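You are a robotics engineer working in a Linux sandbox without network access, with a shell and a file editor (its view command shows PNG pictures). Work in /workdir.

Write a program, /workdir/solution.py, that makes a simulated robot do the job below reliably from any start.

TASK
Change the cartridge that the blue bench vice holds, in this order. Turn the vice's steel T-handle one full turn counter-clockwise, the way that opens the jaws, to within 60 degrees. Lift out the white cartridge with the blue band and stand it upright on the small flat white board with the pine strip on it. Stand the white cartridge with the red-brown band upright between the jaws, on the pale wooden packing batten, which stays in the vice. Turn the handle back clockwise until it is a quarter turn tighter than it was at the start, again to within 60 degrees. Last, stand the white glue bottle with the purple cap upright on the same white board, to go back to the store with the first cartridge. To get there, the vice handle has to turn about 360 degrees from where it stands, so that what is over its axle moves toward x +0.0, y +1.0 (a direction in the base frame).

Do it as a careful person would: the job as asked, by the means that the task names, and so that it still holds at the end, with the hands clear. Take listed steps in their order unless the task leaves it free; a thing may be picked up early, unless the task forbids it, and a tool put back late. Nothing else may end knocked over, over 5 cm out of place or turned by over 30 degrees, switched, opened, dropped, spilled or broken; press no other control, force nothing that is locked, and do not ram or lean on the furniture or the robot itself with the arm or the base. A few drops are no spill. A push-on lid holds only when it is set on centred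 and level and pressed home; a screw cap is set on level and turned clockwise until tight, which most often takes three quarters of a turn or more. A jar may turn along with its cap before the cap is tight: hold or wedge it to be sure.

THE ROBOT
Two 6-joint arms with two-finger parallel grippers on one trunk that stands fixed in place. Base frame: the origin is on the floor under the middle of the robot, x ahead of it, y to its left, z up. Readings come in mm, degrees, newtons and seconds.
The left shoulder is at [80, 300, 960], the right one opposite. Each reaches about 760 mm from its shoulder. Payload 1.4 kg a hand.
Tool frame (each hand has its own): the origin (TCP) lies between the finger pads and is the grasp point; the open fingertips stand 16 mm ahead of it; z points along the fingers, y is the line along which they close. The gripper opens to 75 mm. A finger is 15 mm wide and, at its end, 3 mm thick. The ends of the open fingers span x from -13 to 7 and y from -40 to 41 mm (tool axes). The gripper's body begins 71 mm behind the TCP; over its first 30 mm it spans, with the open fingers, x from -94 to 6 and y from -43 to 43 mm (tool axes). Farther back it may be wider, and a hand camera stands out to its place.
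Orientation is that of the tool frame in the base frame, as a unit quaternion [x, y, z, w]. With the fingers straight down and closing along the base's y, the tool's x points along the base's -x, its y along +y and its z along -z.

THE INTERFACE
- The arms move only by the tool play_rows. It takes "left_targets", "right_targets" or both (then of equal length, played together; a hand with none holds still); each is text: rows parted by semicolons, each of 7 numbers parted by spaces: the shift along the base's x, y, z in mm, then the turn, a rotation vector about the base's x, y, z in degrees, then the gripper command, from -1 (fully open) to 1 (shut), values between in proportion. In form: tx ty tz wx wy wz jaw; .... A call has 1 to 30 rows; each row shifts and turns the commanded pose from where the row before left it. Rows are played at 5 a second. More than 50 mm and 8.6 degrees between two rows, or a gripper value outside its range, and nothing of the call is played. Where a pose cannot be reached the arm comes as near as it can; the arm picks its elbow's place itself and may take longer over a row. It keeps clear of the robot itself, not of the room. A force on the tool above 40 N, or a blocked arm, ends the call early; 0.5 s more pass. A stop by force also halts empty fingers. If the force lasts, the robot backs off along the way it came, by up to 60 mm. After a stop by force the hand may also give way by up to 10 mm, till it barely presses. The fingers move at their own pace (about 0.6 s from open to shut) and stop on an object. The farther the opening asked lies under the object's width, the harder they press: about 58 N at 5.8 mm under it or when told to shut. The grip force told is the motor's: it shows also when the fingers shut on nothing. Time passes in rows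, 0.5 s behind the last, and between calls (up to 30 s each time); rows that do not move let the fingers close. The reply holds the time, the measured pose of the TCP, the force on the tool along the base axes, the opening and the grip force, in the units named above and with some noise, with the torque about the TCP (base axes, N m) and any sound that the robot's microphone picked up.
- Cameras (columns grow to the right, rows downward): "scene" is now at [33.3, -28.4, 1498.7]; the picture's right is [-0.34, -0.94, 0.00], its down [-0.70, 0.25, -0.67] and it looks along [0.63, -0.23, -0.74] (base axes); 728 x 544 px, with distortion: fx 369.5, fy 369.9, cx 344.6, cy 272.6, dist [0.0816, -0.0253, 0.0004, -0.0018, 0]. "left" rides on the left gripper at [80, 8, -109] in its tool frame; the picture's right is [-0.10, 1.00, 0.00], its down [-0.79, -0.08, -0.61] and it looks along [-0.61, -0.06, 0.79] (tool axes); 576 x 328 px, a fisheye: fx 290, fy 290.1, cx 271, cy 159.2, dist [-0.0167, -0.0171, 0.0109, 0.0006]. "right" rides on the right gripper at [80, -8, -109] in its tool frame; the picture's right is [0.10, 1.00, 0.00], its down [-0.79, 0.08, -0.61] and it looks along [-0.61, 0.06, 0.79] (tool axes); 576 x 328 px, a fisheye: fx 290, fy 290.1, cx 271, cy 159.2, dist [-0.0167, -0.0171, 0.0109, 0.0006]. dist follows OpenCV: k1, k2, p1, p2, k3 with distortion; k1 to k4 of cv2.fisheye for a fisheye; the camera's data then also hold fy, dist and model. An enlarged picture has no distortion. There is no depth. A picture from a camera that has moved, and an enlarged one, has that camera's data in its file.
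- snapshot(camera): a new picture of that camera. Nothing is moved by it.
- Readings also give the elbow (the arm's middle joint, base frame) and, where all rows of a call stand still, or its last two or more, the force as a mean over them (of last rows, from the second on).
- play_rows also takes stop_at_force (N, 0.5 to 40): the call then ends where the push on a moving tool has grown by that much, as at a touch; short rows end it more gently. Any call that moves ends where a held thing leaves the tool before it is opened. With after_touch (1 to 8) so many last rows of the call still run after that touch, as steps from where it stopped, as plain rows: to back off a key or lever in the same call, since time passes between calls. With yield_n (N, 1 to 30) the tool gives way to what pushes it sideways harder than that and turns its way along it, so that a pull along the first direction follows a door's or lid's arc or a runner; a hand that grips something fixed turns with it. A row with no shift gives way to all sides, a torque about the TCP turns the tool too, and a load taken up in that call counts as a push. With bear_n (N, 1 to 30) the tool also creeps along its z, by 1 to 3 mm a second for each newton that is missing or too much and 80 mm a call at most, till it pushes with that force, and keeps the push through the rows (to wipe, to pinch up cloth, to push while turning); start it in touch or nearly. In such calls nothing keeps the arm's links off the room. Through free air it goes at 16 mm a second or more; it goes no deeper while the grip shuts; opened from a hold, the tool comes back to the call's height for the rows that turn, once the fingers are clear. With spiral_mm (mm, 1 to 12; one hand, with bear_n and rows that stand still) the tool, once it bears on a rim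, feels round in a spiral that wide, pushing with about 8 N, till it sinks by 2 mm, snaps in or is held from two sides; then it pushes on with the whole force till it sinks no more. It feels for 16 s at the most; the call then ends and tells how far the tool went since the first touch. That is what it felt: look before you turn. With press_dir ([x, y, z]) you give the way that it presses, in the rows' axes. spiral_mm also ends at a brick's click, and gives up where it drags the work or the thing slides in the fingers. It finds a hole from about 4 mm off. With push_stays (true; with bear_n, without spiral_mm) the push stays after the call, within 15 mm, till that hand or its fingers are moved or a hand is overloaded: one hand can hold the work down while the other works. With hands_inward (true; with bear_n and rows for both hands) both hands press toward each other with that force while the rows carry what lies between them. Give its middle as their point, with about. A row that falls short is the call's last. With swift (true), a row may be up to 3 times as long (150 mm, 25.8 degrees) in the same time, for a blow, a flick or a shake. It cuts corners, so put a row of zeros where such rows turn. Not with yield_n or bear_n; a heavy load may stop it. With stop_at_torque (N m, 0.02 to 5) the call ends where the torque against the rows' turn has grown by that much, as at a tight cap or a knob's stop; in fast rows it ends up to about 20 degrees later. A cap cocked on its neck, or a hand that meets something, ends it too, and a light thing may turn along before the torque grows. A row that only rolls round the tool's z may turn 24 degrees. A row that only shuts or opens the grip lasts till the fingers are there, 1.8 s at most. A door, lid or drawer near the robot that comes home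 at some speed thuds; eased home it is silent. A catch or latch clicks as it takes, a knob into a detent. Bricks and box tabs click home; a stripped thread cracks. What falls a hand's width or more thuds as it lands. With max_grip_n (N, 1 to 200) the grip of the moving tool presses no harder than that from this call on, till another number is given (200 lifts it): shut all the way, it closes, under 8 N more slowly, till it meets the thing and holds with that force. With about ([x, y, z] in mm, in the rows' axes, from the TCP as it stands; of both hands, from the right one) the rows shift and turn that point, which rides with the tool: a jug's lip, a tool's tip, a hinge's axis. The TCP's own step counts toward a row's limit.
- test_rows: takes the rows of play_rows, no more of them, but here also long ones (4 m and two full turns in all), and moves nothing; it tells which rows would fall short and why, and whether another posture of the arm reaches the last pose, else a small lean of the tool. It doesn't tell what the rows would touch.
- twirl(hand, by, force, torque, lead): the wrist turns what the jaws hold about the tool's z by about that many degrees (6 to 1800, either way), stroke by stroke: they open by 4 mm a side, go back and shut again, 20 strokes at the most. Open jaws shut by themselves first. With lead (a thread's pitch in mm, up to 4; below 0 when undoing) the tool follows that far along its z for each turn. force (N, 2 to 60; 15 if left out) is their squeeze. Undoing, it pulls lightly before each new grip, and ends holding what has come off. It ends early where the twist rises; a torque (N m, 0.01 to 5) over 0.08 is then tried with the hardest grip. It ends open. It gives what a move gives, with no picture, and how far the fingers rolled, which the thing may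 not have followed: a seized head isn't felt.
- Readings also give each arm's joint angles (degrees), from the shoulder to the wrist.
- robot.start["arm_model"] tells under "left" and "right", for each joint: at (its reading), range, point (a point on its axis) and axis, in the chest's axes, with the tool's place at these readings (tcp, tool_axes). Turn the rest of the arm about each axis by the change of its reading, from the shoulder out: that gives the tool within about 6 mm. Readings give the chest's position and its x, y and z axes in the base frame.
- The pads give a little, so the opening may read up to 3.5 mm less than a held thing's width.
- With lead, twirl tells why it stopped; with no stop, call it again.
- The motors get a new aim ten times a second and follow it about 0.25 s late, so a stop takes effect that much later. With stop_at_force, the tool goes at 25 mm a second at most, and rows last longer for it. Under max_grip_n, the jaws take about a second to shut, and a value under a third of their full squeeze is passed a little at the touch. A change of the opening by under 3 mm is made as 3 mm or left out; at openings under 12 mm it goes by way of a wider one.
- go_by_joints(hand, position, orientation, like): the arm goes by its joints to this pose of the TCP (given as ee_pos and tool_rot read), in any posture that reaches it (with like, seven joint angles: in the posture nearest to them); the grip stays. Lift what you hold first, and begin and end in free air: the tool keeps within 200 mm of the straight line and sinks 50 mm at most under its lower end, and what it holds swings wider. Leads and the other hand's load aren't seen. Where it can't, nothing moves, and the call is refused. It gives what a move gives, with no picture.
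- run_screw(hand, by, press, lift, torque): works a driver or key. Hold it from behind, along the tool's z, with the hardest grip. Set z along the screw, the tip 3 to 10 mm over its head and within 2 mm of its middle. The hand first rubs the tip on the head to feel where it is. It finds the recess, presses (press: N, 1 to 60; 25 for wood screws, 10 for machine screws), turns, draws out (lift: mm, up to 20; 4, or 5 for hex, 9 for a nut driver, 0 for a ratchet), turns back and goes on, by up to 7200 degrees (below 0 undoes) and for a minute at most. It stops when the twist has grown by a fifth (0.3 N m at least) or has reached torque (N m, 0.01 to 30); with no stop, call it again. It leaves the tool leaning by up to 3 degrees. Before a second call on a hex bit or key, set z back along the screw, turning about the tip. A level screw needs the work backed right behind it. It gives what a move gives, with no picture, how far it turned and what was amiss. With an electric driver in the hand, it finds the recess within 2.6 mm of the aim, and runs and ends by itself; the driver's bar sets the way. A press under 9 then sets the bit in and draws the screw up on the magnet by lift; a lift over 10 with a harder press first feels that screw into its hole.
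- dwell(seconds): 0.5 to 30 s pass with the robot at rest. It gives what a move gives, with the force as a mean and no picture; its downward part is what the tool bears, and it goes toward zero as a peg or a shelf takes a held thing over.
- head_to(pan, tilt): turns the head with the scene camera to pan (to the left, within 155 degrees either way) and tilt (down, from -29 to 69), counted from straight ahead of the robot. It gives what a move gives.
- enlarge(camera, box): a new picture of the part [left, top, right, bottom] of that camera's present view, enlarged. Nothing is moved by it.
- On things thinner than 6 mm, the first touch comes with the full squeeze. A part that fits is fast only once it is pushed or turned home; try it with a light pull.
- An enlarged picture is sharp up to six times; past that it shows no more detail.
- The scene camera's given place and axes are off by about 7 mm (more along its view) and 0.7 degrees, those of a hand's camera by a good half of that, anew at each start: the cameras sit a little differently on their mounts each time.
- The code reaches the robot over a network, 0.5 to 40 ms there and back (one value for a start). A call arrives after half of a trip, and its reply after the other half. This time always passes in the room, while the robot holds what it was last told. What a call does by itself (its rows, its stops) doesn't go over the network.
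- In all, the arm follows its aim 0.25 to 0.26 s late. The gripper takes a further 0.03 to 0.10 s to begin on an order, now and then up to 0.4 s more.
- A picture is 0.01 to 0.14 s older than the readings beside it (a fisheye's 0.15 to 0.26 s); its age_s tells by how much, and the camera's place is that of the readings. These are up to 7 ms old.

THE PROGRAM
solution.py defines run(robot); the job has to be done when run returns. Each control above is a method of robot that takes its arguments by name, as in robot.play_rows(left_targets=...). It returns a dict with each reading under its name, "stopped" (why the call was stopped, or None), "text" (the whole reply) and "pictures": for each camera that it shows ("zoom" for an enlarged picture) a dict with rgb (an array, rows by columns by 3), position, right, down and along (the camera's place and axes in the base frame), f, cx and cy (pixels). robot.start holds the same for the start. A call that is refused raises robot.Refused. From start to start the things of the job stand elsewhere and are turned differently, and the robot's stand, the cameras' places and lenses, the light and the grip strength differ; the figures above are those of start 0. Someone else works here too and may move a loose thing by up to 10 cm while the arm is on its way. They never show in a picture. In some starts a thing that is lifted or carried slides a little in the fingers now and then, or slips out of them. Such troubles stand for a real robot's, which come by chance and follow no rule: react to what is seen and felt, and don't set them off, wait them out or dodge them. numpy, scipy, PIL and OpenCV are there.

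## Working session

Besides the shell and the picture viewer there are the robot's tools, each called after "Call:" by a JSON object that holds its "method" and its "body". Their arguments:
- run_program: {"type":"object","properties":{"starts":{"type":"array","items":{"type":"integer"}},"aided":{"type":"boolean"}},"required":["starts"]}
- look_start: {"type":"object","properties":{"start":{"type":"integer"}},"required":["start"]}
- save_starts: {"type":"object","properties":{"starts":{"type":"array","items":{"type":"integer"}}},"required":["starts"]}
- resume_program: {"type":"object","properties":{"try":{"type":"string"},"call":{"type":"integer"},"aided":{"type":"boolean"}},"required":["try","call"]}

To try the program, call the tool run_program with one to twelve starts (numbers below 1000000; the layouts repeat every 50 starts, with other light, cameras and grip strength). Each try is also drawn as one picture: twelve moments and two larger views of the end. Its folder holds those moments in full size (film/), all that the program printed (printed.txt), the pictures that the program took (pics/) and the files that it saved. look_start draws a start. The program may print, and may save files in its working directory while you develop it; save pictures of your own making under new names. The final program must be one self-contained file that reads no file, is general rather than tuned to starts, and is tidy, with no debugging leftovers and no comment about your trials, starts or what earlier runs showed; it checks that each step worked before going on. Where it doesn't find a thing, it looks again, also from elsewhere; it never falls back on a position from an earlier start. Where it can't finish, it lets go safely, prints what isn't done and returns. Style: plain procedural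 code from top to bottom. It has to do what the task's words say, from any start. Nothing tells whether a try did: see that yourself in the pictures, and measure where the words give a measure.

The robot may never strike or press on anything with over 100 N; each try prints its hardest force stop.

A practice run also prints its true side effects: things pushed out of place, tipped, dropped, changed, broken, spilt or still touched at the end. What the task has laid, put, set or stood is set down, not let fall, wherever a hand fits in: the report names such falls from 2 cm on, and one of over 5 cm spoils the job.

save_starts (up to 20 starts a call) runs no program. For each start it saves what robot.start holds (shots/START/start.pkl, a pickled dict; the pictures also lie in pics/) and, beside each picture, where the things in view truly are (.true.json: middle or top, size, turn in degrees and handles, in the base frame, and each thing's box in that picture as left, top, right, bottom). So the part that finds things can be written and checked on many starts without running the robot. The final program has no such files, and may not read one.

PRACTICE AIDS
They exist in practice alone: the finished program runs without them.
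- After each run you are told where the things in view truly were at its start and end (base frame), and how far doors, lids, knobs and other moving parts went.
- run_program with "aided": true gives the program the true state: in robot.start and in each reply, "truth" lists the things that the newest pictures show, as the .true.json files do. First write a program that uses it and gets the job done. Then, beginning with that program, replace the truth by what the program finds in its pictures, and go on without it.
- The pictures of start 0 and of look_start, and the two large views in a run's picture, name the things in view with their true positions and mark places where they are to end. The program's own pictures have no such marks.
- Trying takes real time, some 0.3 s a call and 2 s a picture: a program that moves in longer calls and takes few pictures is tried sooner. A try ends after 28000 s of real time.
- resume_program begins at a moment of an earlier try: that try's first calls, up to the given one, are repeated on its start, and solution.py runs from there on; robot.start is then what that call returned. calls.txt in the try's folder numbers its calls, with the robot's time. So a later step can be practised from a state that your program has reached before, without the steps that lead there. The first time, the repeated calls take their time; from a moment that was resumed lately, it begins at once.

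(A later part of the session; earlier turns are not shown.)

Call:
{"method": "run_program", "body": {"starts": [14,64,7,1,63]}}

```text
start 14: the program ran to its end; ended at 492 s after 311 calls; force stops 0; side effects: none; picture: runs/012_start14/film.png
truly, at the start (base frame, mm): vice handle middle [201.0, -510.0, 777.0], turned to 720.0 degrees (shut 0.0, open 4900.0); silicone cartridge middle [362.0, -490.0, 940.0], turned 0.0 degrees; cleated board middle [570.0, -405.0, 868.0], turned 90.0 degrees; adhesive cartridge middle [487.0, -120.0, 977.0], turned -96.0 degrees; pale batten middle [361.0, -510.0, 808.0], turned 0.0 degrees; glue bottle middle [471.0, -196.0, 947.0], turned 145.0 degrees; vice jaw middle [322.0, -510.0, 813.0], slid to 6.0 (shut -2.0, open 55.0); worktop end piece middle [620.0, -655.0, 914.0], turned 0.0 degrees
truly, at the end (base frame, mm): vice handle middle [202.0, -510.0, 777.0], turned to 805.8 degrees (shut 0.0, open 4900.0); silicone cartridge middle [503.0, -300.0, 994.0], turned 40.0 degrees; cleated board middle [570.0, -405.0, 868.0], turned 90.0 degrees; adhesive cartridge middle [362.0, -510.0, 940.0], turned 180.0 degrees; pale batten middle [362.0, -510.0, 808.0], turned 0.0 degrees; glue bottle middle [497.0, -469.0, 964.0], turned 133.0 degrees
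truly, parts that move: vice handle turns from 0 (shut) to 4900 (open) degrees: 720 at the start, 363.5 to 805.8 on the way, 805.8 at the end; vice jaw slides from -2 (shut) to 55 (open) mm: 6 at the start, 2 to 7 on the way, 7 at the end; right cleat screw slides from -1 (shut) to 27 (open) mm: 26 at the start, 26 to 26 on the way, 26 at the end; left cleat screw slides from -1 (shut) to 27 (open) mm: 26 at the start, 26 to 26 on the way, 26 at the end; back right carcass screw slides from -1 (shut) to 23 (open) mm: 0 at the start, 0 to 0 on the way, 0 at the end; front right carcass screw slides from -1 (shut) to 23 (open) mm: 0 at the start, 0 to 0 on the way, 0 at the end

start 64: the program ran to its end; ended at 471 s after 299 calls; force stops 0; side effects: none; picture: runs/012_start64/film.png
truly, at the start (base frame, mm): vice handle middle [201.0, -510.0, 777.0], turned to 720.0 degrees (shut 0.0, open 4900.0); silicone cartridge middle [362.0, -490.0, 940.0], turned 0.0 degrees; cleated board middle [570.0, -405.0, 868.0], turned 90.0 degrees; adhesive cartridge middle [487.0, -120.0, 977.0], turned -96.0 degrees; pale batten middle [361.0, -510.0, 808.0], turned 0.0 degrees; glue bottle middle [471.0, -196.0, 947.0], turned 145.0 degrees; vice jaw middle [322.0, -510.0, 813.0], slid to 6.0 (shut -2.0, open 55.0); worktop end piece middle [620.0, -655.0, 914.0], turned 0.0 degrees
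truly, at the end (base frame, mm): vice handle middle [202.0, -510.0, 777.0], turned to 808.6 degrees (shut 0.0, open 4900.0); silicone cartridge middle [500.0, -298.0, 994.0], turned 65.0 degrees; cleated board middle [570.0, -405.0, 868.0], turned 90.0 degrees; adhesive cartridge middle [362.0, -508.0, 940.0], turned 180.0 degrees; pale batten middle [362.0, -510.0, 808.0], turned 0.0 degrees; glue bottle middle [492.0, -467.0, 964.0], turned 143.0 degrees
truly, parts that move: vice handle turns from 0 (shut) to 4900 (open) degrees: 720 at the start, 357.2 to 808.6 on the way, 808.6 at the end; vice jaw slides from -2 (shut) to 55 (open) mm: 6 at the start, 2 to 7 on the way, 7 at the end; right cleat screw slides from -1 (shut) to 27 (open) mm: 26 at the start, 26 to 26 on the way, 26 at the end; left cleat screw slides from -1 (shut) to 27 (open) mm: 26 at the start, 26 to 26 on the way, 26 at the end; back right carcass screw slides from -1 (shut) to 23 (open) mm: 0 at the start, 0 to 0 on the way, 0 at the end; front right carcass screw slides from -1 (shut) to 23 (open) mm: 0 at the start, 0 to 0 on the way, 0 at the end

start 7: the program ran to its end; ended at 395 s after 260 calls; force stops 0; side effects: wood glue tipped; wood glue on the floor; picture: runs/012_start7/film.png
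truly, at the start (base frame, mm): vice handle middle [201.0, -560.0, 777.0], turned to 720.0 degrees (shut 0.0, open 4900.0); silicone cartridge middle [362.0, -540.0, 940.0], turned 0.0 degrees; cleated board middle [546.0, -500.0, 868.0], turned 90.0 degrees; adhesive cartridge middle [459.0, -221.0, 977.0], turned 38.0 degrees; pale batten middle [361.0, -560.0, 808.0], turned 0.0 degrees; glue bottle middle [550.0, -286.0, 947.0], turned 107.0 degrees; vice jaw middle [322.0, -560.0, 813.0], slid to 6.0 (shut -2.0, open 55.0); pine cleat middle [546.0, -500.0, 886.0], turned 90.0 degrees; worktop end piece middle [596.0, -750.0, 914.0], turned 0.0 degrees
truly, at the end (base frame, mm): vice handle middle [202.0, -560.0, 777.0], turned to 806.0 degrees (shut 0.0, open 4900.0); silicone cartridge middle [482.0, -553.0, 994.0], turned 5.0 degrees; cleated board middle [546.0, -500.0, 868.0], turned 90.0 degrees; adhesive cartridge middle [362.0, -553.0, 940.0], turned 0.0 degrees; pale batten middle [362.0, -560.0, 808.0], turned 0.0 degrees; glue bottle middle [63.0, -451.0, 32.0], turned -79.0 degrees
truly, parts that move: vice handle turns from 0 (shut) to 4900 (open) degrees: 720 at the start, 348.9 to 806 on the way, 806 at the end; vice jaw slides from -2 (shut) to 55 (open) mm: 6 at the start, 1.9 to 7 on the way, 7 at the end; right cleat screw slides from -1 (shut) to 27 (open) mm: 26 at the start, 26 to 26 on the way, 26 at the end; left cleat screw slides from -1 (shut) to 27 (open) mm: 26 at the start, 26 to 26 on the way, 26 at the end; back right carcass screw slides from -1 (shut) to 23 (open) mm: 0 at the start, 0 to 0 on the way, 0 at the end; front right carcass screw slides from -1 (shut) to 23 (open) mm: 0 at the start, 0 to 0 on the way,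 0 at the end
Stopped, as the glue bottle isn't seen standing anywhere. Not done: standing the glue bottle on the board.

start 1: the program ran to its end; ended at 444 s after 273 calls; force stops 0; side effects: none; picture: runs/012_start1/film.png
truly, at the start (base frame, mm): vice handle middle [251.0, -460.0, 777.0], turned to 720.0 degrees (shut 0.0, open 4900.0); silicone cartridge middle [412.0, -440.0, 940.0], turned 0.0 degrees; cleated board middle [620.0, -326.0, 868.0], turned 90.0 degrees; adhesive cartridge middle [509.0, -6.0, 977.0], turned 132.0 degrees; pale batten middle [411.0, -460.0, 808.0], turned 0.0 degrees; glue bottle middle [482.0, -119.0, 947.0], turned -88.0 degrees; vice jaw middle [372.0, -460.0, 813.0], slid to 6.0 (shut -2.0, open 55.0); pine cleat middle [620.0, -326.0, 886.0], turned 90.0 degrees; worktop end piece middle [670.0, -576.0, 914.0], turned 0.0 degrees
truly, at the end (base frame, mm): vice handle middle [252.0, -460.0, 777.0], turned to 807.4 degrees (shut 0.0, open 4900.0); silicone cartridge middle [554.0, -433.0, 994.0], turned 8.0 degrees; cleated board middle [620.0, -326.0, 868.0], turned 90.0 degrees; adhesive cartridge middle [412.0, -455.0, 940.0], turned 120.0 degrees; pale batten middle [412.0, -460.0, 808.0], turned 0.0 degrees; glue bottle middle [536.0, -266.0, 964.0], turned 179.0 degrees
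truly, parts that move: vice handle turns from 0 (shut) to 4900 (open) degrees: 720 at the start, 345.9 to 807.4 on the way, 807.4 at the end; vice jaw slides from -2 (shut) to 55 (open) mm: 6 at the start, 1.8 to 7 on the way, 7 at the end; back right carcass screw slides from -1 (shut) to 23 (open) mm: 0 at the start, 0 to 0 on the way, 0 at the end; front right carcass screw slides from -1 (shut) to 23 (open) mm: 0 at the start, 0 to 0 on the way, 0 at the end; right cleat screw slides from -1 (shut) to 27 (open) mm: 26 at the start, 26 to 26 on the way, 26 at the end; left cleat screw slides from -1 (shut) to 27 (open) mm: 26 at the start, 26 to 26 on the way, 26 at the end

start 63: the program ran to its end; ended at 496 s after 307 calls; force stops 0; side effects: none; picture: runs/012_start63/film.png
truly, at the start (base frame, mm): vice handle middle [574.0, -148.0, 777.0], turned to 720.0 degrees (shut 0.0, open 4900.0); silicone cartridge middle [672.0, -20.0, 940.0], turned 45.0 degrees; cleated board middle [733.0, 215.0, 868.0], turned 135.0 degrees; adhesive cartridge middle [479.0, 327.0, 977.0], turned 36.0 degrees; pale batten middle [687.0, -35.0, 808.0], turned 45.0 degrees; glue bottle middle [561.0, 407.0, 947.0], turned -145.0 degrees; vice jaw middle [659.0, -62.0, 813.0], slid to 6.0 (shut -2.0, open 55.0); pine cleat middle [733.0, 215.0, 886.0], turned 135.0 degrees
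truly, at the end (base frame, mm): vice handle middle [574.0, -147.0, 777.0], turned to 801.8 degrees (shut 0.0, open 4900.0); silicone cartridge middle [683.0, 173.0, 994.0], turned 76.0 degrees; cleated board middle [733.0, 215.0, 868.0], turned 135.0 degrees; adhesive cartridge middle [684.0, -30.0, 940.0], turned -15.0 degrees; pale batten middle [687.0, -34.0, 808.0], turned 45.0 degrees; glue bottle middle [609.0, 248.0, 964.0], turned 144.0 degrees
truly, parts that move: vice handle turns from 0 (shut) to 4900 (open) degrees: 720 at the start, 368.5 to 801.8 on the way, 801.8 at the end; vice jaw slides from -2 (shut) to 55 (open) mm: 6 at the start, 2.1 to 6.9 on the way, 6.9 at the end; front right carcass screw slides from -1 (shut) to 23 (open) mm: 0 at the start, 0 to 0 on the way, 0 at the end; right cleat screw slides from -1 (shut) to 27 (open) mm: 26 at the start, 26 to 26 on the way, 26 at the end; back right carcass screw slides from -1 (shut) to 23 (open) mm: 0 at the start, 0 to 0 on the way, 0 at the end; left cleat screw slides from -1 (shut) to 27 (open) mm: 26 at the start, 26 to 26 on the way, 26 at the end
```

```bash
cd /workdir; ls; ls runs | tail -20; cut -c1-220 runs/012_start7/notes.txt | grep -v "   crank" | tail -80; cat runs/012_start7/printed.txt
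```

```text
dev
parts
pics
runs
shots
solution.py
start0
v
009_start11
009_start13
009_start15
009_start2
009_start20
009_start23
009_start26
009_start28
009_start6
009_start7
009_start9
010_start0
010_start13
010_start14
011_start14
012_start1
012_start14
012_start63
012_start64
012_start7
84 hand right blue [ 6.6 -1.5 -2.8 -1.5  0.3  0.7 -0.3] 0.56 True
87 hand right blue [ 5.3 -1.7 -3.3 -1.2  0.6  0.7  2.2] 0.57 True
91   gripped 45.20 [-37.8 -12.5 139.2 -12.9  -0.9  -0.8]
92  carry blue [ 479.8 -554.   877. ] -31.02 24 1
94    off [-0.   1.2  0.2]
95 hover blue right (array([152.4,   3.4,  56.8]), array([[-0.4, -0. ,  0.9],
       [-0. ,  1. , -0. ],
       [-0.9, -0. , -0.4]])) [ 485.2 -554.5  918.9]
97 held right blue [ 5.3 -1.7 -3.3] [10.1  0.7 -1.7  1.3 -0. ] 0.47
99 board [ 541.7 -498.8    0.2] [ 541.3 -498.6    0.2] 0.62
101    off [ 0.7  0.1 -0.2]
102    lower 22.26 6.30 1.60
103    lower 21.36 0.70 -0.80
103    stands off [-2.2  2.7 -1. ]
108 board [ 541.7 -498.8    0.2] [ 541.6 -498.9    0.1] 0.68
110 stands blue [ 477.6 -551.4  877. ] [ 2.6 -2.4  6.4] 0.52 True
112 stands red [ 456.9 -221.4  860. ] [ 0.   0.4 -2. ] 0.64 True
114 stands bottle [ 547.8 -286.2  860. ] [ -0.4  -0.1 105.8] 0.60 True
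116 board [ 541.6 -498.9    0.1] [ 541.8 -498.8    0.3] 0.69
118 stands blue [ 480.2 -553.8  877. ] [-0.4  0.2  6.3] 0.53 True
120 stands red [ 457. -221.  860.] [-0.3  0.1  5.4] 0.63 True
122 stands bottle [ 547.4 -286.3  860. ] [  0.1   0.1 102.2] 0.60 True
122 red {'merit': np.float64(47.78598029628917), 'hand': 'right', 'pitch': 24.0, 'yaw': np.float64(11.268681657791092), 'slope': 24, 'spot': 1}
124 hand right red [ 8.  -0.2 -3.1 -1.3  1.4 -0.9 -1.7] 0.70 True
127 hand right red [ 7.3 -0.3 -3.5 -1.4  1.6 -0.7 -0.3] 0.64 True
130   gripped 45.20 [ 11.4  -9.  126.1  -1.3  -0.4  -1.3]
132  carry red [ 356.4 -546.2  823. ] -16.57 26 1
134    off [ 0.8 -1.2  2.2]
135 hover red right (array([149.6,   4. ,  62. ]), array([[-0.4, -0. ,  0.9],
       [-0. ,  1. , -0. ],
       [-0.9, -0. , -0.4]])) [ 360.7 -431.7  898.6]
137 held right red [ 7.3 -0.3 -3.5] [ 9.7 -6.  -7.5  1.   0. ] 0.68
139    off [-1.8  1.  -1.2]
141    off [ 1.6 -2.3  0.2]
142    off [-0.6  3.4 -1.3]
143    off [0.3 0.2 1.2]
146    off [ 1.  -2.5  0.2]
147    lower 16.53 1.30 1.60
148    lower 16.23 0.70 -0.80
148    stands off [ 0.9 -0.5  4.2]
153 board [ 541.8 -498.8    0.3] [ 541.8 -499.     0.3] 0.69
155 stands blue [ 479.8 -553.6  877. ] [ 0.4 -0.2 -2. ] 0.53 True
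157 stands red [ 357.3 -546.8  823. ] [ 0.4 -5.9  4.9] 0.65 True
159 stands bottle [ 547.6 -286.2  860. ] [ -0.5   0.1 107.7] 0.54 True
159 stroke right 0 10.49 -94.51 370.49
161 hand right vice [ 3.   6.3  2.9 -0.6  4.2  0.4  0.8] 0.62 False
165   pinched 18.50 [-65.6  13.  120.2  48.3  -4.7  23.2]
173 stroke right 8 86.11 -118.89 266.11
176 hand right vice [ 0.2  4.8  1.4 -0.4  4.1  0.   1.3] 0.56 False
179   pinched 18.50 [-62.7  20.9 134.4  33.9  -0.   27. ]
191 stroke right 0 60.51 -89.49 60.51
194 hand right vice [ 1.9  4.6  0.4 -0.8  3.7  0.   1.9] 0.55 False
197   pinched 18.20 [-60.5   9.7 136.5  35.2  -3.8  29.1]
212 handle -86.04 [ -1.3   1.1  -2.4 -87.1] 0.66
214 board [ 541.8 -499.     0.3] [ 541.7 -498.8    0.2] 0.69
216 stands blue [ 480.2 -553.8  877. ] [-0.3  0.1 10.1] 0.53 True
218 stands red [ 357.7 -552.7  823. ] [ 1.7 -0.4  7.7] 0.65 True
220 stands bottle [ 547.1 -286.1  860. ] [ -0.3   0.2 107.7] 0.53 True
220 bottle {'merit': np.float64(39.32432651475214), 'hand': 'right', 'pitch': 34.0, 'yaw': np.float64(-58.340589909149), 'slope': 34, 'spot': 105.0}
224 hand right bottle [ 8.  -8.4  4.9 -2.4  1.   1.3  2.3] 0.54 True
226 hand right bottle [ 8.2 -8.6  6.8 -2.7  0.9  1.3  0.8] 0.41 True
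228   gripped 44.50 [ 14.2  35.6  78.6  42.1 -55.5  58.5]
230  carry bottle [ 473.3 -394.1  877. ] -13.70 31 2
232    off [-0.   0.2  0.1]
233 hover bottle right (array([59.7,  3.9, 37. ]), array([[-0.5,  0. ,  0.9],
       [-0. ,  1. , -0. ],
       [-0.9, -0.1, -0.5]])) [ 481.5 -402.6  928.9]
235 held right bottle [ 8.2 -8.6  6.8] [ 4.1 -6.7 15.5  2.4 -1.6] 0.55
237 board [ 541.7 -498.8    0.2] [ 541.4 -498.8    0.1] 0.58
240    off [ 0.3 -0.5  0.7]
241    lower 15.11 12.70 1.32
242    lower 13.94 8.20 -0.66
243    lower 13.37 0.50 -2.64
243    stands off [-15.9   3.  -14.6]
246 SOUND ['heard: thud']
248 board [ 541.7 -498.8    0.2] [ 541.8 -498.8    0.2] 0.68
250 stands blue [ 479.9 -553.7  877. ] [-0.3  0.5  1.7] 0.52 True
252 stands red [ 359.4 -553.1  823. ] [-0.5  0.1  2.4] 0.64 True
254 stands bottle [ 457.3 -391.1  877. ] [13.1 23.9  3.1] 0.11 False
260 cpu 59.56
Stopped, as the glue bottle isn't seen standing anywhere. Not done: standing the glue bottle on the board.
```

```bash
cd /workdir; wc -l parts/*; cat parts/80_steps.py
```

```text
  118 parts/10_kin.py
  101 parts/20_plan.py
  127 parts/30_move.py
   79 parts/40_world.py
  144 parts/50_grip.py
  147 parts/60_fit.py
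   53 parts/62_models.py
  250 parts/64_look.py
  167 parts/70_handle.py
  204 parts/80_steps.py
 1390 total

# ---------------------------------------------------------------- moving a thing

def holds(job, hand, name):
    least, greatest = LOOSE[name]["widths"]
    return least - 6 < opening(job, hand) < greatest + 4


def held_foot(job, hand, hold):
    tcp, rot = pose(job, hand)
    return tcp + rot @ hold[0]


def take(job, name, option):
    """Grips a standing thing, led by the hand's camera; returns the hold, or None if that fails."""
    hand, foot, size = option["hand"], job["foot"][name], LOOSE[name]
    tcp, rot = holding_pose(planned_hold(name, option["pitch"]), foot, option["yaw"])
    out, error = way_out(option["yaw"], option["slope"]), np.zeros(6)
    ready = tcp + out + 20 * UP * (joint_room(solve_joints(hand, tcp + out + 20 * UP, rot)) > 0)
    job["jaw"][hand] = FULL_OPENING
    travel(job, hand, solve_joints(hand, ready, rot), obstacles(job, hand))
    settle_at(job, hand, ready, rot, 6.0)
    for doubt, share in ((1.0, 0.7), (0.4, 0.0)):
        seen = see_by_hand(job, hand, name, lambda angle: placed(thing_model(name), foot, turn(2, job["bottle yaw"] + angle)),
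                           error, doubt)
        if seen is None:
            break
        error = seen[0]
        job["offset"][hand] = error[:3]
        goal = tcp + error[:3] + share * out, spin(error[3:] * [1, 1, 0]) @ rot
        if move_to(job, hand, *goal):
            break
        settle_at(job, hand, *goal, 3.0)
    else:
        set_jaws(job, hand, 0.0)
        note('  gripped', opening(job, hand), joints(job, hand)) #DEBUG
        if holds(job, hand, name):
            now, held = pose(job, hand)
            pinch = held.T @ (foot + error[:3] + size["grip"] * UP - now) * [1, 0, 1]
            return pinch - size["grip"] * held.T @ UP, turn(2, -option["yaw"]) @ held
        set_jaws(job, hand, FULL_OPENING)
    move_to(job, hand, tcp + error[:3] + out, rot)
    return None


def bring(job, hand, hold, foot, yaw, within=3.0):
    """Takes a held thing straight to a place; tells whether it got there."""
    tcp, rot = holding_pose(hold, foot, yaw)
    move_to(job, hand, tcp, rot, SLOW)
    settle_at(job, hand, tcp, rot, within)
    note('   off', held_foot(job, hand, hold) - foot) #DEBUG
    return np.linalg.norm(held_foot(job, hand, hold) - foot) < 12


def lift(job, hand, name, hold, foot, yaw):
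    """Takes over the weight of the gripped thing and raises its foot to a place."""
    job["push"][hand] = (hold[0] + LOOSE[name]["middle"] * hold[1].T @ UP, job["push"][hand][1])
    leg = straight(hand, pose(job, hand), holding_pose(hold, foot, yaw))
    if not np.isnan(leg).any():
        follow(job, hand, [np.array([leg[0]] * 6), leg], (14.0, 2.0), LOOSE[name]["weight"] * UP)
    settle_at(job, hand, *holding_pose(hold, foot, yaw), 7.0)


def lower_until_standing(job, hand, name):
    """Lets the weight of the held thing down on what lies under it; tells whether it came to stand."""
    point, force = job["push"][hand]
    for _ in range(7):
        q, height = joints(job, hand), pose(job, hand)[0][2]
        step = -0.6 * LOOSE[name]["weight"] * UP
        free_fall = height - link_frames(hand, q + joint_lead(hand, q, point, step))[3][0][2]
        force = force + step
        follow(job, hand, [np.array([q] * 6)], (4.0, 1.0), force)
        note('   lower', free_fall, height - pose(job, hand)[0][2], force[2]) #DEBUG
        if force[2] < 0 and height - pose(job, hand)[0][2] < 0.2 * free_fall:
            return True
    return False


def set_down(job, hand, name, hold, feet, yaw):
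    """Takes a held thing from feet[-1] down to feet[0]; tells whether it stands there, or else backs out with it."""
    number = len(feet) - 2
    while number > 0 and bring(job, hand, hold, feet[number], yaw):
        number -= 1
    if number == 0:
        bring(job, hand, hold, feet[0] + 6 * UP, yaw)
        standing = lower_until_standing(job, hand, name)
        note('   stands off', held_foot(job, hand, hold) - feet[0]) #DEBUG
        if standing and held_foot(job, hand, hold)[2] < feet[0][2] + 13:
            return True
        lift(job, hand, name, hold, feet[1], yaw)
    for foot in feet[number + 1:]:
        bring(job, hand, hold, foot, yaw)
    return False


def let_go(job, hand, name, hold, yaw, slope):
    """Opens the fingers and draws them back from a thing."""
    job["foot"][name] = held_foot(job, hand, hold) - job["offset"][hand]
    job["foot"][name][2] = level_under(job, job["foot"][name])
    job["push"][hand] = (np.zeros(3), np.zeros(3))
    set_jaws(job, hand, FULL_OPENING)
    move_to(job, hand, pose(job, hand)[0] + way_out(yaw, slope), turn(2, yaw) @ hold[1])


def plan_carry(job, hand, name, hold, start, places):
    """Feet, yaw, slope and route for the first of the places to which the held thing can be taken, or None."""
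    offset = job["offset"][hand]
    for feet in places:
        merit, yaw, slope = put_stance(job, hand, name, hold, feet, offset)
        if np.isfinite(merit):
            legs = carry_route(hand, name, hold, start + np.append(offset, 0), np.append(feet[-1] + offset, yaw),
                               obstacles(job, hand, (name,), offset))
            if legs is not None:
                return feet, yaw, slope, legs
    return None


def carry(job, name, option, hold):
    """Takes the gripped thing to its goal and lets go of it there; if it won't stand there, where it came from."""
    hand, yaw, slope, feet = option["hand"], option["yaw"], option["slope"], lift_feet(job["foot"].pop(name))
    home, lifted = goal_feet(job, "red", 1) if name == "blue" else feet, False
    spots = sorted(spots_for(name), key=lambda spot: abs(spot - option["spot"]))
    for attempt in range(5):
        places = [goal_feet(job, name, spot) for spot in spots if attempt < 4] + [home] * lifted
        plan = plan_carry(job, hand, name, hold, np.append(feet[-1], yaw), places)
        if plan is None:
            break
        if not lifted:
            lift(job, hand, name, hold, feet[-1] + job["offset"][hand], yaw)
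            lifted = True
        if not holds(job, hand, name):
            break
        feet, yaw, slope, legs = plan
        note(' carry', name, feet[0], yaw, slope, len(legs)) #DEBUG
        follow(job, hand, legs, CALM)
        if not holds(job, hand, name):
            break
        if not bring(job, hand, hold, feet[-1] + job["offset"][hand], yaw, 5.0):
            feet = [held_foot(job, hand, hold) - job["offset"][hand]]
            continue
        act(job, "snapshot", camera=hand) #DEBUG
        note('hover', name, hand, hold, held_foot(job, hand, hold)) #DEBUG
        job["offset"][hand] = see_held(job, hand, name, held_foot(job, hand, hold), job["offset"][hand])
        if name != "red" and board_has_moved(job):
            continue
        if set_down(job, hand, name, hold, feet + job["offset"][hand], yaw):
            lifted = False
            break
    if lifted and holds(job, hand, name):
        lower_until_standing(job, hand, name)
    let_go(job, hand, name, hold, yaw, slope)


def in_place(job, name):
    """Whether a thing was last seen standing where the job wants it."""
    frame, reach = (job["vice"], (12, 65)) if name == "red" else (job["board"], (88, 138))
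    return name in job["foot"] and lies_within(frame, job["foot"][name], reach)


def move_thing(job, name):
    """Moves a thing till it is seen standing at its goal."""
    failed = []
    for _ in range(6):
        survey(job)
        if name not in job["foot"]:
            raise Trouble(f"the {TITLE[name]} isn't seen standing anywhere")
        if in_place(job, name):
            return
        option = choose_option(job, name, failed[1:])
        note(name, option) #DEBUG
        failed.append((option["hand"], option["pitch"]))
        hold = take(job, name, option)
        if hold is not None:
            carry(job, name, option, hold)
        park(job, option["hand"])
    raise Trouble(f"the {TITLE[name]} doesn't get to its place")


# ---------------------------------------------------------------- the job

STEPS = [("opening the vice by a full turn", turn_handle, 360.0),
         ("standing the blue-band cartridge on the board", move_thing, "blue"),
         ("standing the red-band cartridge between the jaws", move_thing, "red"),
         ("closing the vice a quarter turn tighter than it was", turn_handle, -90.0),
         ("standing the glue bottle on the board", move_thing, "bottle")]


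def run(robot):
    job = {"robot": robot, "reading": robot.start, "foot": {}, "bottle yaw": 0.0, "crank force": 7.0,
           "middle": turn(2, robot.start["head pan, tilt"][0]) @ [550.0, 0.0, 900.0],
           "jaw": {hand: FULL_OPENING for hand in SIDE}, "push": {hand: (np.zeros(3), np.zeros(3)) for hand in SIDE},
           "offset": {hand: np.zeros(3) for hand in SIDE}, "handle error": {hand: np.zeros(6) for hand in SIDE}}
    job["mount"] = {"scene": np.zeros(3), **{hand: see_mount(job, hand) for hand in SIDE}}
    left_to_do = list(STEPS)
    try:
        clear_arms(job)
        find_vice(job)
        survey(job)
        while left_to_do:
            _, step, argument = left_to_do[0]
            step(job, argument)
            left_to_do.pop(0)
    except (Trouble, robot.Refused) as trouble:
        print(f"Stopped, as {trouble}. Not done: {', '.join(title for title, _, _ in left_to_do)}.")
```

```bash
cd /workdir; cat parts/10_kin.py parts/20_plan.py parts/30_move.py parts/40_world.py
```

```text
import cv2
import numpy as np
from scipy.spatial import ConvexHull
from scipy.sparse.csgraph import dijkstra
from scipy.spatial.transform import Rotation

UP = np.array([0.0, 0.0, 1.0])


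class Trouble(Exception):
    """A step can't be finished."""


# ---------------------------------------------------------------- arm geometry
# Joint vectors are (base yaw, shoulder, elbow, wrist pitch, wrist yaw, roll) in degrees,
# with the same signs for both arms. Lengths are in mm.

SIDE = {"left": 1, "right": -1}
OTHER = {"left": "right", "right": "left"}
UPPER_ARM, WRIST_LINK = 264.0, 74.0
FOREARM = np.array([-60.0, 0.0, 245.0])
HAND = np.array([44.0, 0.0, 166.3])
JOINT_LOW = np.array([-145.0, -88.0, 22.0, -88.0, -88.0, -118.0])
JOINT_HIGH = np.array([145.0, 118.0, 175.0, 88.0, 88.0, 118.0])
JOINT_SPRING = np.radians([80.0, 80.0, 80.0, 10.0, 10.0, 10.0])  # N m a degree
FULL_OPENING = 75.0


def turn(axis, degrees):
    """Rotation matrix (or a stack of them) about axis 0, 1 or 2."""
    a = np.radians(degrees)
    i, j = (axis + 1) % 3, (axis + 2) % 3
    rot = np.zeros(np.shape(a) + (3, 3))
    rot[..., axis, axis] = 1
    rot[..., i, i] = rot[..., j, j] = np.cos(a)
    rot[..., j, i] = np.sin(a)
    rot[..., i, j] = -np.sin(a)
    return rot


def spin(vector):
    return Rotation.from_rotvec(vector, degrees=True).as_matrix()


def spin_between(a, b):
    """Rotation vector in degrees that takes orientation a to b."""
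    return Rotation.from_matrix(b @ np.swapaxes(a, -1, -2)).as_rotvec(degrees=True)


def unit(v):
    return v / np.maximum(np.linalg.norm(v, axis=-1, keepdims=True), 1e-9)


def wrap(degrees, period=360.0):
    return (degrees + period / 2) % period - period / 2


def heading(v):
    return np.degrees(np.arctan2(v[1], v[0]))


def aim(yaw, pitch):
    """Tool orientation that points along yaw, pitch below the level, and closes level."""
    return turn(2, yaw) @ turn(1, 90.0 + pitch)


def arm_base(hand):
    return np.array([60.0, 300.0 * SIDE[hand], 960.0])


def link_frames(hand, q):
    """(origin, rotation) of upper arm, forearm, wrist and tool, for one or many joint vectors."""
    q = np.asarray(q, float)
    base = turn(2, q[..., 0])
    shoulder = arm_base(hand) + 20.0 * base[..., 0]
    upper = base @ turn(1, q[..., 1])
    elbow = shoulder + UPPER_ARM * upper[..., 2]
    fore = upper @ turn(1, q[..., 2])
    wrist = elbow + fore @ FOREARM
    link = fore @ turn(1, q[..., 3])
    tool = link @ turn(0, -q[..., 4]) @ turn(2, q[..., 5])
    tcp = wrist + WRIST_LINK * link[..., 2] + tool @ HAND
    return [(shoulder, upper), (elbow, fore), (wrist, link), (tcp, tool)]


def solve_joints(hand, tcp, rot):
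    """Joint vectors for one or many tool poses; nan where the pose is out of reach."""
    d = tcp - rot @ HAND - arm_base(hand)
    yaw = np.degrees(np.arctan2(d[..., 1], d[..., 0]))
    m = turn(2, -yaw) @ rot
    side = np.degrees(np.arcsin(np.clip(m[..., 1, 2], -1, 1)))
    tip = np.degrees(np.arctan2(m[..., 0, 2], m[..., 2, 2]))
    rest = turn(0, side) @ turn(1, -tip) @ m
    roll = np.degrees(np.arctan2(rest[..., 1, 0], rest[..., 0, 0]))
    out = np.hypot(d[..., 0], d[..., 1]) - 20.0 - WRIST_LINK * np.sin(np.radians(tip))
    rise = d[..., 2] - WRIST_LINK * np.cos(np.radians(tip))
    fore = np.linalg.norm(FOREARM)
    c = (out ** 2 + rise ** 2 - UPPER_ARM ** 2 - fore ** 2) / (2 * UPPER_ARM * fore)
    bend = np.arccos(np.where(np.abs(c) < 1, c, np.nan))
    elbow = np.degrees(bend + np.arctan2(-FOREARM[0], FOREARM[2]))
    shoulder = np.degrees(np.arctan2(out, rise) - np.arctan2(fore * np.sin(bend), UPPER_ARM + fore * np.cos(bend)))
    return np.stack([yaw, shoulder, elbow, wrap(tip - shoulder - elbow), side, roll], -1)


def joint_room(q):
    """Degrees left to the nearest joint limit; negative when out of reach."""
    return np.nan_to_num(np.minimum(q - JOINT_LOW, JOINT_HIGH - q), nan=-90.0).min(-1)


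def joint_lead(hand, q, point, force):
    """Degrees by which the soft joints must be sent ahead to exert a force (N) at a point of the tool."""
    (shoulder, upper), (elbow, _), (wrist, link), (tcp, tool) = link_frames(hand, q)
    centre, across = tcp - tool @ HAND, upper[..., 1]
    axles = [(arm_base(hand), UP), (shoulder, across), (elbow, across), (wrist, across),
             (centre, -link[..., 0]), (centre, tool[..., 2])]
    torques = [np.sum(axis * np.cross(tcp + tool @ point - on_axle, force), -1) for on_axle, axis in axles]
    return np.stack(torques, -1) / 1000 / JOINT_SPRING


# ---------------------------------------------------------------- clearance and paths
# An obstacle is ("box", middle, rotation, half sizes) or ("rod", end, other end, radius).

# The arm as balls: (link, x, y, z, radius) in the frames of link_frames.
ARM_BALLS = [(0, 0, 0, 120, 45), (0, 0, 0, 190, 45), (0, 0, 0, 264, 55),
             (1, -45, 0, 40, 50), (1, -60, 0, 100, 38), (1, -60, 0, 150, 35), (1, -60, 0, 200, 35), (1, -60, 0, 245, 42),
             (2, -55, 0, 35, 35), (2, -62, 0, 74, 42), (2, 0, 0, 35, 36), (2, 0, 0, 74, 36),
             (3, -44, 0, -135, 32), (3, -44, 0, -105, 32), (3, -80, 0, -100, 24),
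             (3, -74, 26, -84, 22), (3, -74, -26, -84, 22), (3, -44, 26, -84, 20), (3, -44, -26, -84, 20),
             (3, -12, 26, -82, 20), (3, -12, -26, -82, 20),
             (3, 5, 0, -125, 12), (3, 30, 0, -123, 12), (3, 55, 0, -121, 12), (3, 86, 0, -117, 24)]
# One finger as balls: (x, distance outside its pad, z, radius).
FINGER_BALLS = [(-3, 2, 9, 8), (-6, 4, -8, 11), (-3, 8, -30, 12), (-27, 7, -28, 12),
                (0, 12, -52, 14), (-28, 12, -58, 15), (-55, 12, -58, 15), (-78, 12, -62, 15)]
STAND = np.array([[-70.0, -435.0, 0.0], [160.0, 435.0, 856.0]])
OWN_BODY = [("box", STAND.mean(0), np.eye(3), (STAND[1] - STAND[0]) / 2),
            ("rod", np.array([0.0, 0.0, 850.0]), np.array([0.0, 0.0, 1520.0]), 60.0)]


def arm_balls(hand, q, opening, load=()):
    """Centres (n, balls, 3), radii and link numbers; load holds (x, y, z, radius) in the tool frame."""
    fingers = [(3, x, side * (opening / 2 + y), z, r) for x, y, z, r in FINGER_BALLS for side in (1, -1)]
    table = np.array(ARM_BALLS + fingers + [(3, *ball) for ball in load], float)
    frames = link_frames(hand, np.atleast_2d(q))
    centres = [origin[:, None] + table[table[:, 0] == k, 1:4] @ np.swapaxes(rot, 1, 2)
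               for k, (origin, rot) in enumerate(frames)]
    return np.concatenate(centres, 1), table[:, 4], table[:, 0]


def distance_to(obstacle, points):
    kind, a, b, size = obstacle
    if kind == "box":
        over = np.abs((points - a) @ b) - size
        return np.linalg.norm(np.maximum(over, 0), axis=-1) + np.minimum(over.max(-1), 0)
    along = np.clip(np.sum((points - a) * (b - a), -1) / np.sum((b - a) ** 2, -1), 0, 1)
    return np.linalg.norm(points - a - along[..., None] * (b - a), axis=-1) - size


def clearance(hand, q, obstacles, opening, load=()):
    """Least distance between the arm and the obstacles or its own body, for each joint vector."""
    q = np.atleast_2d(q)
    centres, radii, links = arm_balls(hand, np.nan_to_num(q), opening, load)
    least = np.full(len(q), 200.0)
    for obstacle in list(obstacles) + OWN_BODY:
        least = np.minimum(least, (distance_to(obstacle, centres) - radii).min(1))
    tool, tool_radii = centres[:, links == 3], radii[links == 3]
    foot = ("rod", arm_base(hand) - 100 * UP, arm_base(hand) + 10 * UP, 52.0)
    least = np.minimum(least, (distance_to(foot, tool) - tool_radii).min(1))
    for k in range(3):
        least = np.minimum(least, (np.linalg.norm(tool - centres[:, k:k + 1], axis=-1) - tool_radii - radii[k]).min(1))
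    return least


def blend(a, b, step):
    """Evenly spaced vectors from a to b, at most step apart in each part."""
    return np.linspace(a, b, int(np.ceil(np.max(np.abs(b - a) / step))) + 2)


def find_route(start, goal, samples, step, room, margin):
    """Corners of a short route over sample states, on which room(states) stays above the margin.

    Near its two ends the route needs no more room than the ends themselves have."""
    end_room = room(np.array([start, goal])) - 2.0
    nodes = np.vstack([start, goal, samples[room(samples) > margin + 5]])
    lengths = np.linalg.norm((nodes[:, None] - nodes[None]) / step, axis=-1) + 8.0
    clear = set()
    for _ in range(1500):
        before = dijkstra(lengths, indices=1, return_predecessors=True)[1]
        if before[0] < 0:
            break
        route = [0]
        while route[-1] != 1:
            route.append(before[route[-1]])
        for a, b in zip(route, route[1:]):
            if (a, b) not in clear:
                states = blend(nodes[a], nodes[b], step)
                away = np.linalg.norm((states[:, None] - nodes[None, :2]) / step, axis=-1)
                need = np.minimum(margin, (end_room + 1.5 * np.maximum(away - 2, 0)).min(1))
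                if np.any(room(states) < need):
                    lengths[a, b] = lengths[b, a] = 0
                    break
                clear.add((a, b))
        else:
            return nodes[route]
    return None


def joint_route(hand, start, goal, obstacles, opening):
    """Legs of joint vectors that take the empty hand from start to goal, or None."""
    step = np.array([1.2, 1.2, 1.5, 2.5, 3.0, 4.0])
    rng = np.random.default_rng(1)
    for margin, spread in ((35.0, 1.0), (22.0, 1.5), (12.0, 2.0)):
        samples = start + rng.uniform(0, 1, (260, 1)).round(0) * (goal - start) * rng.uniform(0.4, 1, (260, 1))
        samples += rng.normal(size=(260, 6)) * rng.uniform(0.2, spread, (260, 1)) * [18, 22, 22, 22, 15, 15]
        samples = np.clip(samples, JOINT_LOW + 5, JOINT_HIGH - 5)
        corners = find_route(start, goal, samples, step, lambda q: clearance(hand, q, obstacles, opening), margin)
        if corners is not None:
            return [blend(a, b, step) for a, b in zip(corners, corners[1:])]
    return None


# ---------------------------------------------------------------- moving
# The job is a dict: the robot, its last readings, each hand's jaw command and what is known of the things.

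BRISK, CALM, SLOW = (42.0, 7.5), (24.0, 4.5), (9.0, 2.0)  # mm and degrees a row


def act(job, control, **arguments):
    reply = getattr(job["robot"], control)(**arguments)
    if "time_s" in reply:
        job["reading"] = reply
    return reply


def joints(job, hand):
    j, side = job["reading"][hand + "_joint angles"], SIDE[hand]
    return np.array([-side * j[0], j[1], j[3], j[4], side * (j[5] - 90), -side * j[6]])


def pose(job, hand):
    reading = job["reading"]
    return np.array(reading[hand + "_ee_pos"]), Rotation.from_quat(reading[hand + "_tool_rot"]).as_matrix()


def opening(job, hand):
    return job["reading"][hand + "_gripper_width"]


def play(job, hand, rows, **options):
    """Plays rows of shift and turn with the hand's jaw command; tells why it was stopped, or None."""
    jaw = 1 - 2 * job["jaw"][hand] / FULL_OPENING
    for first in range(0, len(rows), 30):
        text = "; ".join(" ".join(f"{x:.3f}" for x in (*row, jaw)) for row in rows[first:first + 30])
        stopped = act(job, "play_rows", **{hand + "_targets": text}, **options)["stopped"]
        if stopped:
            return stopped
    return None


def set_jaws(job, hand, width, **options):
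    job["jaw"][hand] = width
    play(job, hand, np.zeros((3, 6)), **options)
    return opening(job, hand)


def rows_along(tcps, rots, speed):
    """Rows that follow a finely sampled leg of tool poses, easing in and out."""
    steps = np.hstack([np.diff(tcps, axis=0), spin_between(rots[:-1], rots[1:])])
    cost = np.maximum(np.linalg.norm(steps[:, :3], axis=1) / speed[0], np.linalg.norm(steps[:, 3:], axis=1) / speed[1])
    covered = np.concatenate([[0], np.cumsum(cost + 1e-9)])
    count = int(np.ceil(covered[-1] + 1.3))
    share = np.minimum(np.minimum(np.arange(1, count + 1), np.arange(count, 0, -1)) * 0.4 + 0.15, 1.0)
    at = np.interp(np.concatenate([[0], np.cumsum(share)]) / share.sum() * covered[-1], covered, np.arange(len(covered)))
    index = np.minimum(at.astype(int), len(steps) - 1)
    part = (at - index)[:, None] * steps[index]
    tcps, rots = tcps[index] + part[:, :3], spin(part[:, 3:]) @ rots[index]
    return np.hstack([np.diff(tcps, axis=0), spin_between(rots[:-1], rots[1:])])


def follow(job, hand, legs, speed, force=None, **options):
    """Plays legs of joint vectors, leading the joints by what the hand's force bends them.

    A new force takes over from the old one along the first leg."""
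    point, old = job["push"][hand]
    new = old if force is None else force
    job["push"][hand] = (point, new)
    rows = []
    for leg in legs:
        led = leg + joint_lead(hand, leg, point, np.linspace(old, new, len(leg)))
        rows.append(rows_along(*link_frames(hand, led)[3], speed))
        old = new
    return play(job, hand, np.vstack(rows + [np.zeros((1, 6))]), **options)


def straight(hand, start, goal):
    """Joint vectors on the straight way between two tool poses."""
    swing = spin_between(start[1], goal[1])
    count = int(max(np.linalg.norm(goal[0] - start[0]) / 8, np.linalg.norm(swing) / 2)) + 3
    share = np.linspace(0, 1, count)[:, None]
    return solve_joints(hand, start[0] + share * (goal[0] - start[0]), spin(share * swing) @ start[1])


def move_to(job, hand, tcp, rot, speed=CALM, force=None):
    leg = straight(hand, pose(job, hand), (tcp, rot))
    return "out of reach" if np.isnan(leg).any() else follow(job, hand, [leg], speed, force)


def settle_at(job, hand, tcp, rot, within=2.0):
    """Takes out what the soft joints fall short by, but doesn't keep pushing against something."""
    added = np.zeros(3)
    for _ in range(4):
        now, now_rot = pose(job, hand)
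        if np.linalg.norm(tcp - now) < within and np.linalg.norm(spin_between(now_rot, rot)) < 1.2 or np.linalg.norm(added) > 30:
            break
        added += 0.8 * (tcp - now)
        move_to(job, hand, now + 0.8 * (tcp - now), spin(0.7 * spin_between(now_rot, rot)) @ now_rot)


def travel(job, hand, goal, obstacles):
    """Takes the empty hand round the obstacles to a joint vector."""
    for _ in range(3):
        width = max(opening(job, hand), job["jaw"][hand])
        legs = joint_route(hand, joints(job, hand), goal, obstacles, width) if joint_room(goal) > -5 else None
        if legs is None:
            raise Trouble(f"no clear way for the {hand} arm")
        follow(job, hand, legs, BRISK)
        if np.abs(joints(job, hand) - goal).max() < 8:
            return
    raise Trouble(f"the {hand} arm doesn't get where it should")


def rise_clear(job, hand):
    """Lifts a hand above all things on the bench, staying over the spot that it covers now."""
    middle = np.array([-44.0, 0.0, -85.0])
    tcp, rot = pose(job, hand)
    centre, yaw, pitch, leg = tcp + rot @ middle, heading(-rot[:, 0]), 0.0, [joints(job, hand)]
    for height in np.arange(centre[2] + 6, 1235, 6):
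        while pitch < 90:
            tipped = spin(-pitch * turn(2, yaw)[:, 1]) @ rot
            q = solve_joints(hand, np.array([*centre[:2], height]) - tipped @ middle, tipped)
            if joint_room(q) > 4:
                leg.append(q)
                break
            pitch += 0.5
    job["jaw"][hand] = 0.0
    follow(job, hand, [np.array(leg)], CALM)


# ---------------------------------------------------------------- the things of the job
# The vice's frame lies on the floor under the middle of the slot: x along the screw toward the bench, y along the jaws.
# The board's frame lies on the floor under its middle: x across the strip, away from the vice, y along the strip.

BENCH_TOP, BOARD_TOP, BATTEN_TOP = 860.0, 877.0, 823.0
HUB = np.array([-186.0, 0.0, 777.0])
KNOB_RADIUS, SCREW_LEAD = 82.0, 4.0
# For each loose thing: its height and radius, how high it is gripped, its least and greatest width there, where that
# lies in the tool frame, the pitches at which the hand can take it, its weight (N) and how high that acts.
CARTRIDGE = dict(height=235.0, radius=24.0, grip=172.0, widths=(45.0, 48.0), pinch=np.array([-6.0, 0.0, -12.0]),
                 pitches=(0.0, 8.0, 16.0, 24.0, 32.0, 40.0), weight=4.0, middle=110.0)
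BOTTLE = dict(height=175.0, radius=33.0, grip=76.0, widths=(41.0, 68.0), pinch=np.array([-6.0, 0.0, 0.0]),
              pitches=(16.0, 22.0, 28.0, 34.0), weight=3.3, middle=60.0)
LOOSE = {"blue": CARTRIDGE, "red": CARTRIDGE, "bottle": BOTTLE}
PARKED = {hand: np.array([108.0 * SIDE[hand], 12.0, 85.0, 45.0, 0.0, 0.0]) for hand in SIDE}
TITLE = {"blue": "blue-band cartridge", "red": "red-band cartridge", "bottle": "glue bottle"}


def block(frame, low, high):
    low, high = np.array(low, float), np.array(high, float)
    return ("box", frame[0] + frame[1] @ ((low + high) / 2), frame[1], (high - low) / 2)


def lies_within(frame, point, half_sizes):
    return bool(np.all(np.abs((point - frame[0]) @ frame[1])[:2] < half_sizes))


def level_under(job, point):
    if lies_within(job["vice"], point, (30, 130)):
        return BATTEN_TOP
    return BOARD_TOP if lies_within(job["board"], point, (100, 150)) else BENCH_TOP


def knob_at(frame, angle):
    """A knob of the T-handle; the angle counts from the top, the way that opens the jaws."""
    return frame[0] + (HUB + turn(0, -np.asarray(angle, float)) @ (KNOB_RADIUS * UP)) @ frame[1].T


def thing_rods(name, foot):
    radius, height = LOOSE[name]["radius"], LOOSE[name]["height"]
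    if name == "bottle":
        return [("rod", foot + 15 * UP, foot + 95 * UP, radius), ("rod", foot, foot + (height - 8) * UP, 13.0)]
    return [("rod", foot + 12 * UP, foot + (height - 26) * UP, radius)]


def obstacles(job, hand, without=(), offset=np.zeros(3)):
    """All that a hand has to keep off; the offset is how far things seem shifted by its readings."""
    vice, board = [(origin + offset, rot) for origin, rot in (job["vice"], job["board"])]
    found = [block((offset, np.eye(3)), *STAND),
             block(vice, (38, -380, 0), (2000, 700, BENCH_TOP)),
             block(vice, (-118, -90, 750), (-54, 90, 806)),
             block(vice, (-58, -90, 760), (38, 90, BENCH_TOP)),
             block(vice, (-27, -130, 760), (38, 130, BATTEN_TOP)),
             block(board, (-100, -150, 0), (100, 150, BOARD_TOP)),
             block(board, (-22, -110, 0), (22, 110, BOARD_TOP + 18)),
             block(board, (-100, -360, 0), (300, -150, 970)),
             block(board, (120, -500, 0), (1500, 500, 1060))]
    if "handle" not in without:
        found.append(("rod", knob_at(vice, job["handle"]), knob_at(vice, job["handle"] + 180), 14.0))
        found.append(("rod", vice[0] + vice[1] @ HUB, vice[0] + HUB[2] * UP, 14.0))
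    for name, foot in job["foot"].items():
        if name not in without:
            found += thing_rods(name, foot + offset)
    centres, radii, _ = arm_balls(OTHER[hand], PARKED[OTHER[hand]], FULL_OPENING)
    return found + [("rod", centres[0, a], centres[0, b], 55.0) for a, b in ((0, 2), (3, 7), (7, 12))]


def park(job, hand):
    travel(job, hand, PARKED[hand], obstacles(job, hand, offset=job["offset"][hand]))
    job["offset"][hand] = np.zeros(3)


def clear_arms(job):
    """Takes both arms out of the camera's way, high over whatever is on the bench."""
    bench = [("box", np.array([900.0, 0.0, 550.0]), np.eye(3), np.array([650.0, 900.0, 550.0]))]
    for hand in SIDE:
        rise_clear(job, hand)
        travel(job, hand, PARKED[hand], bench)
```

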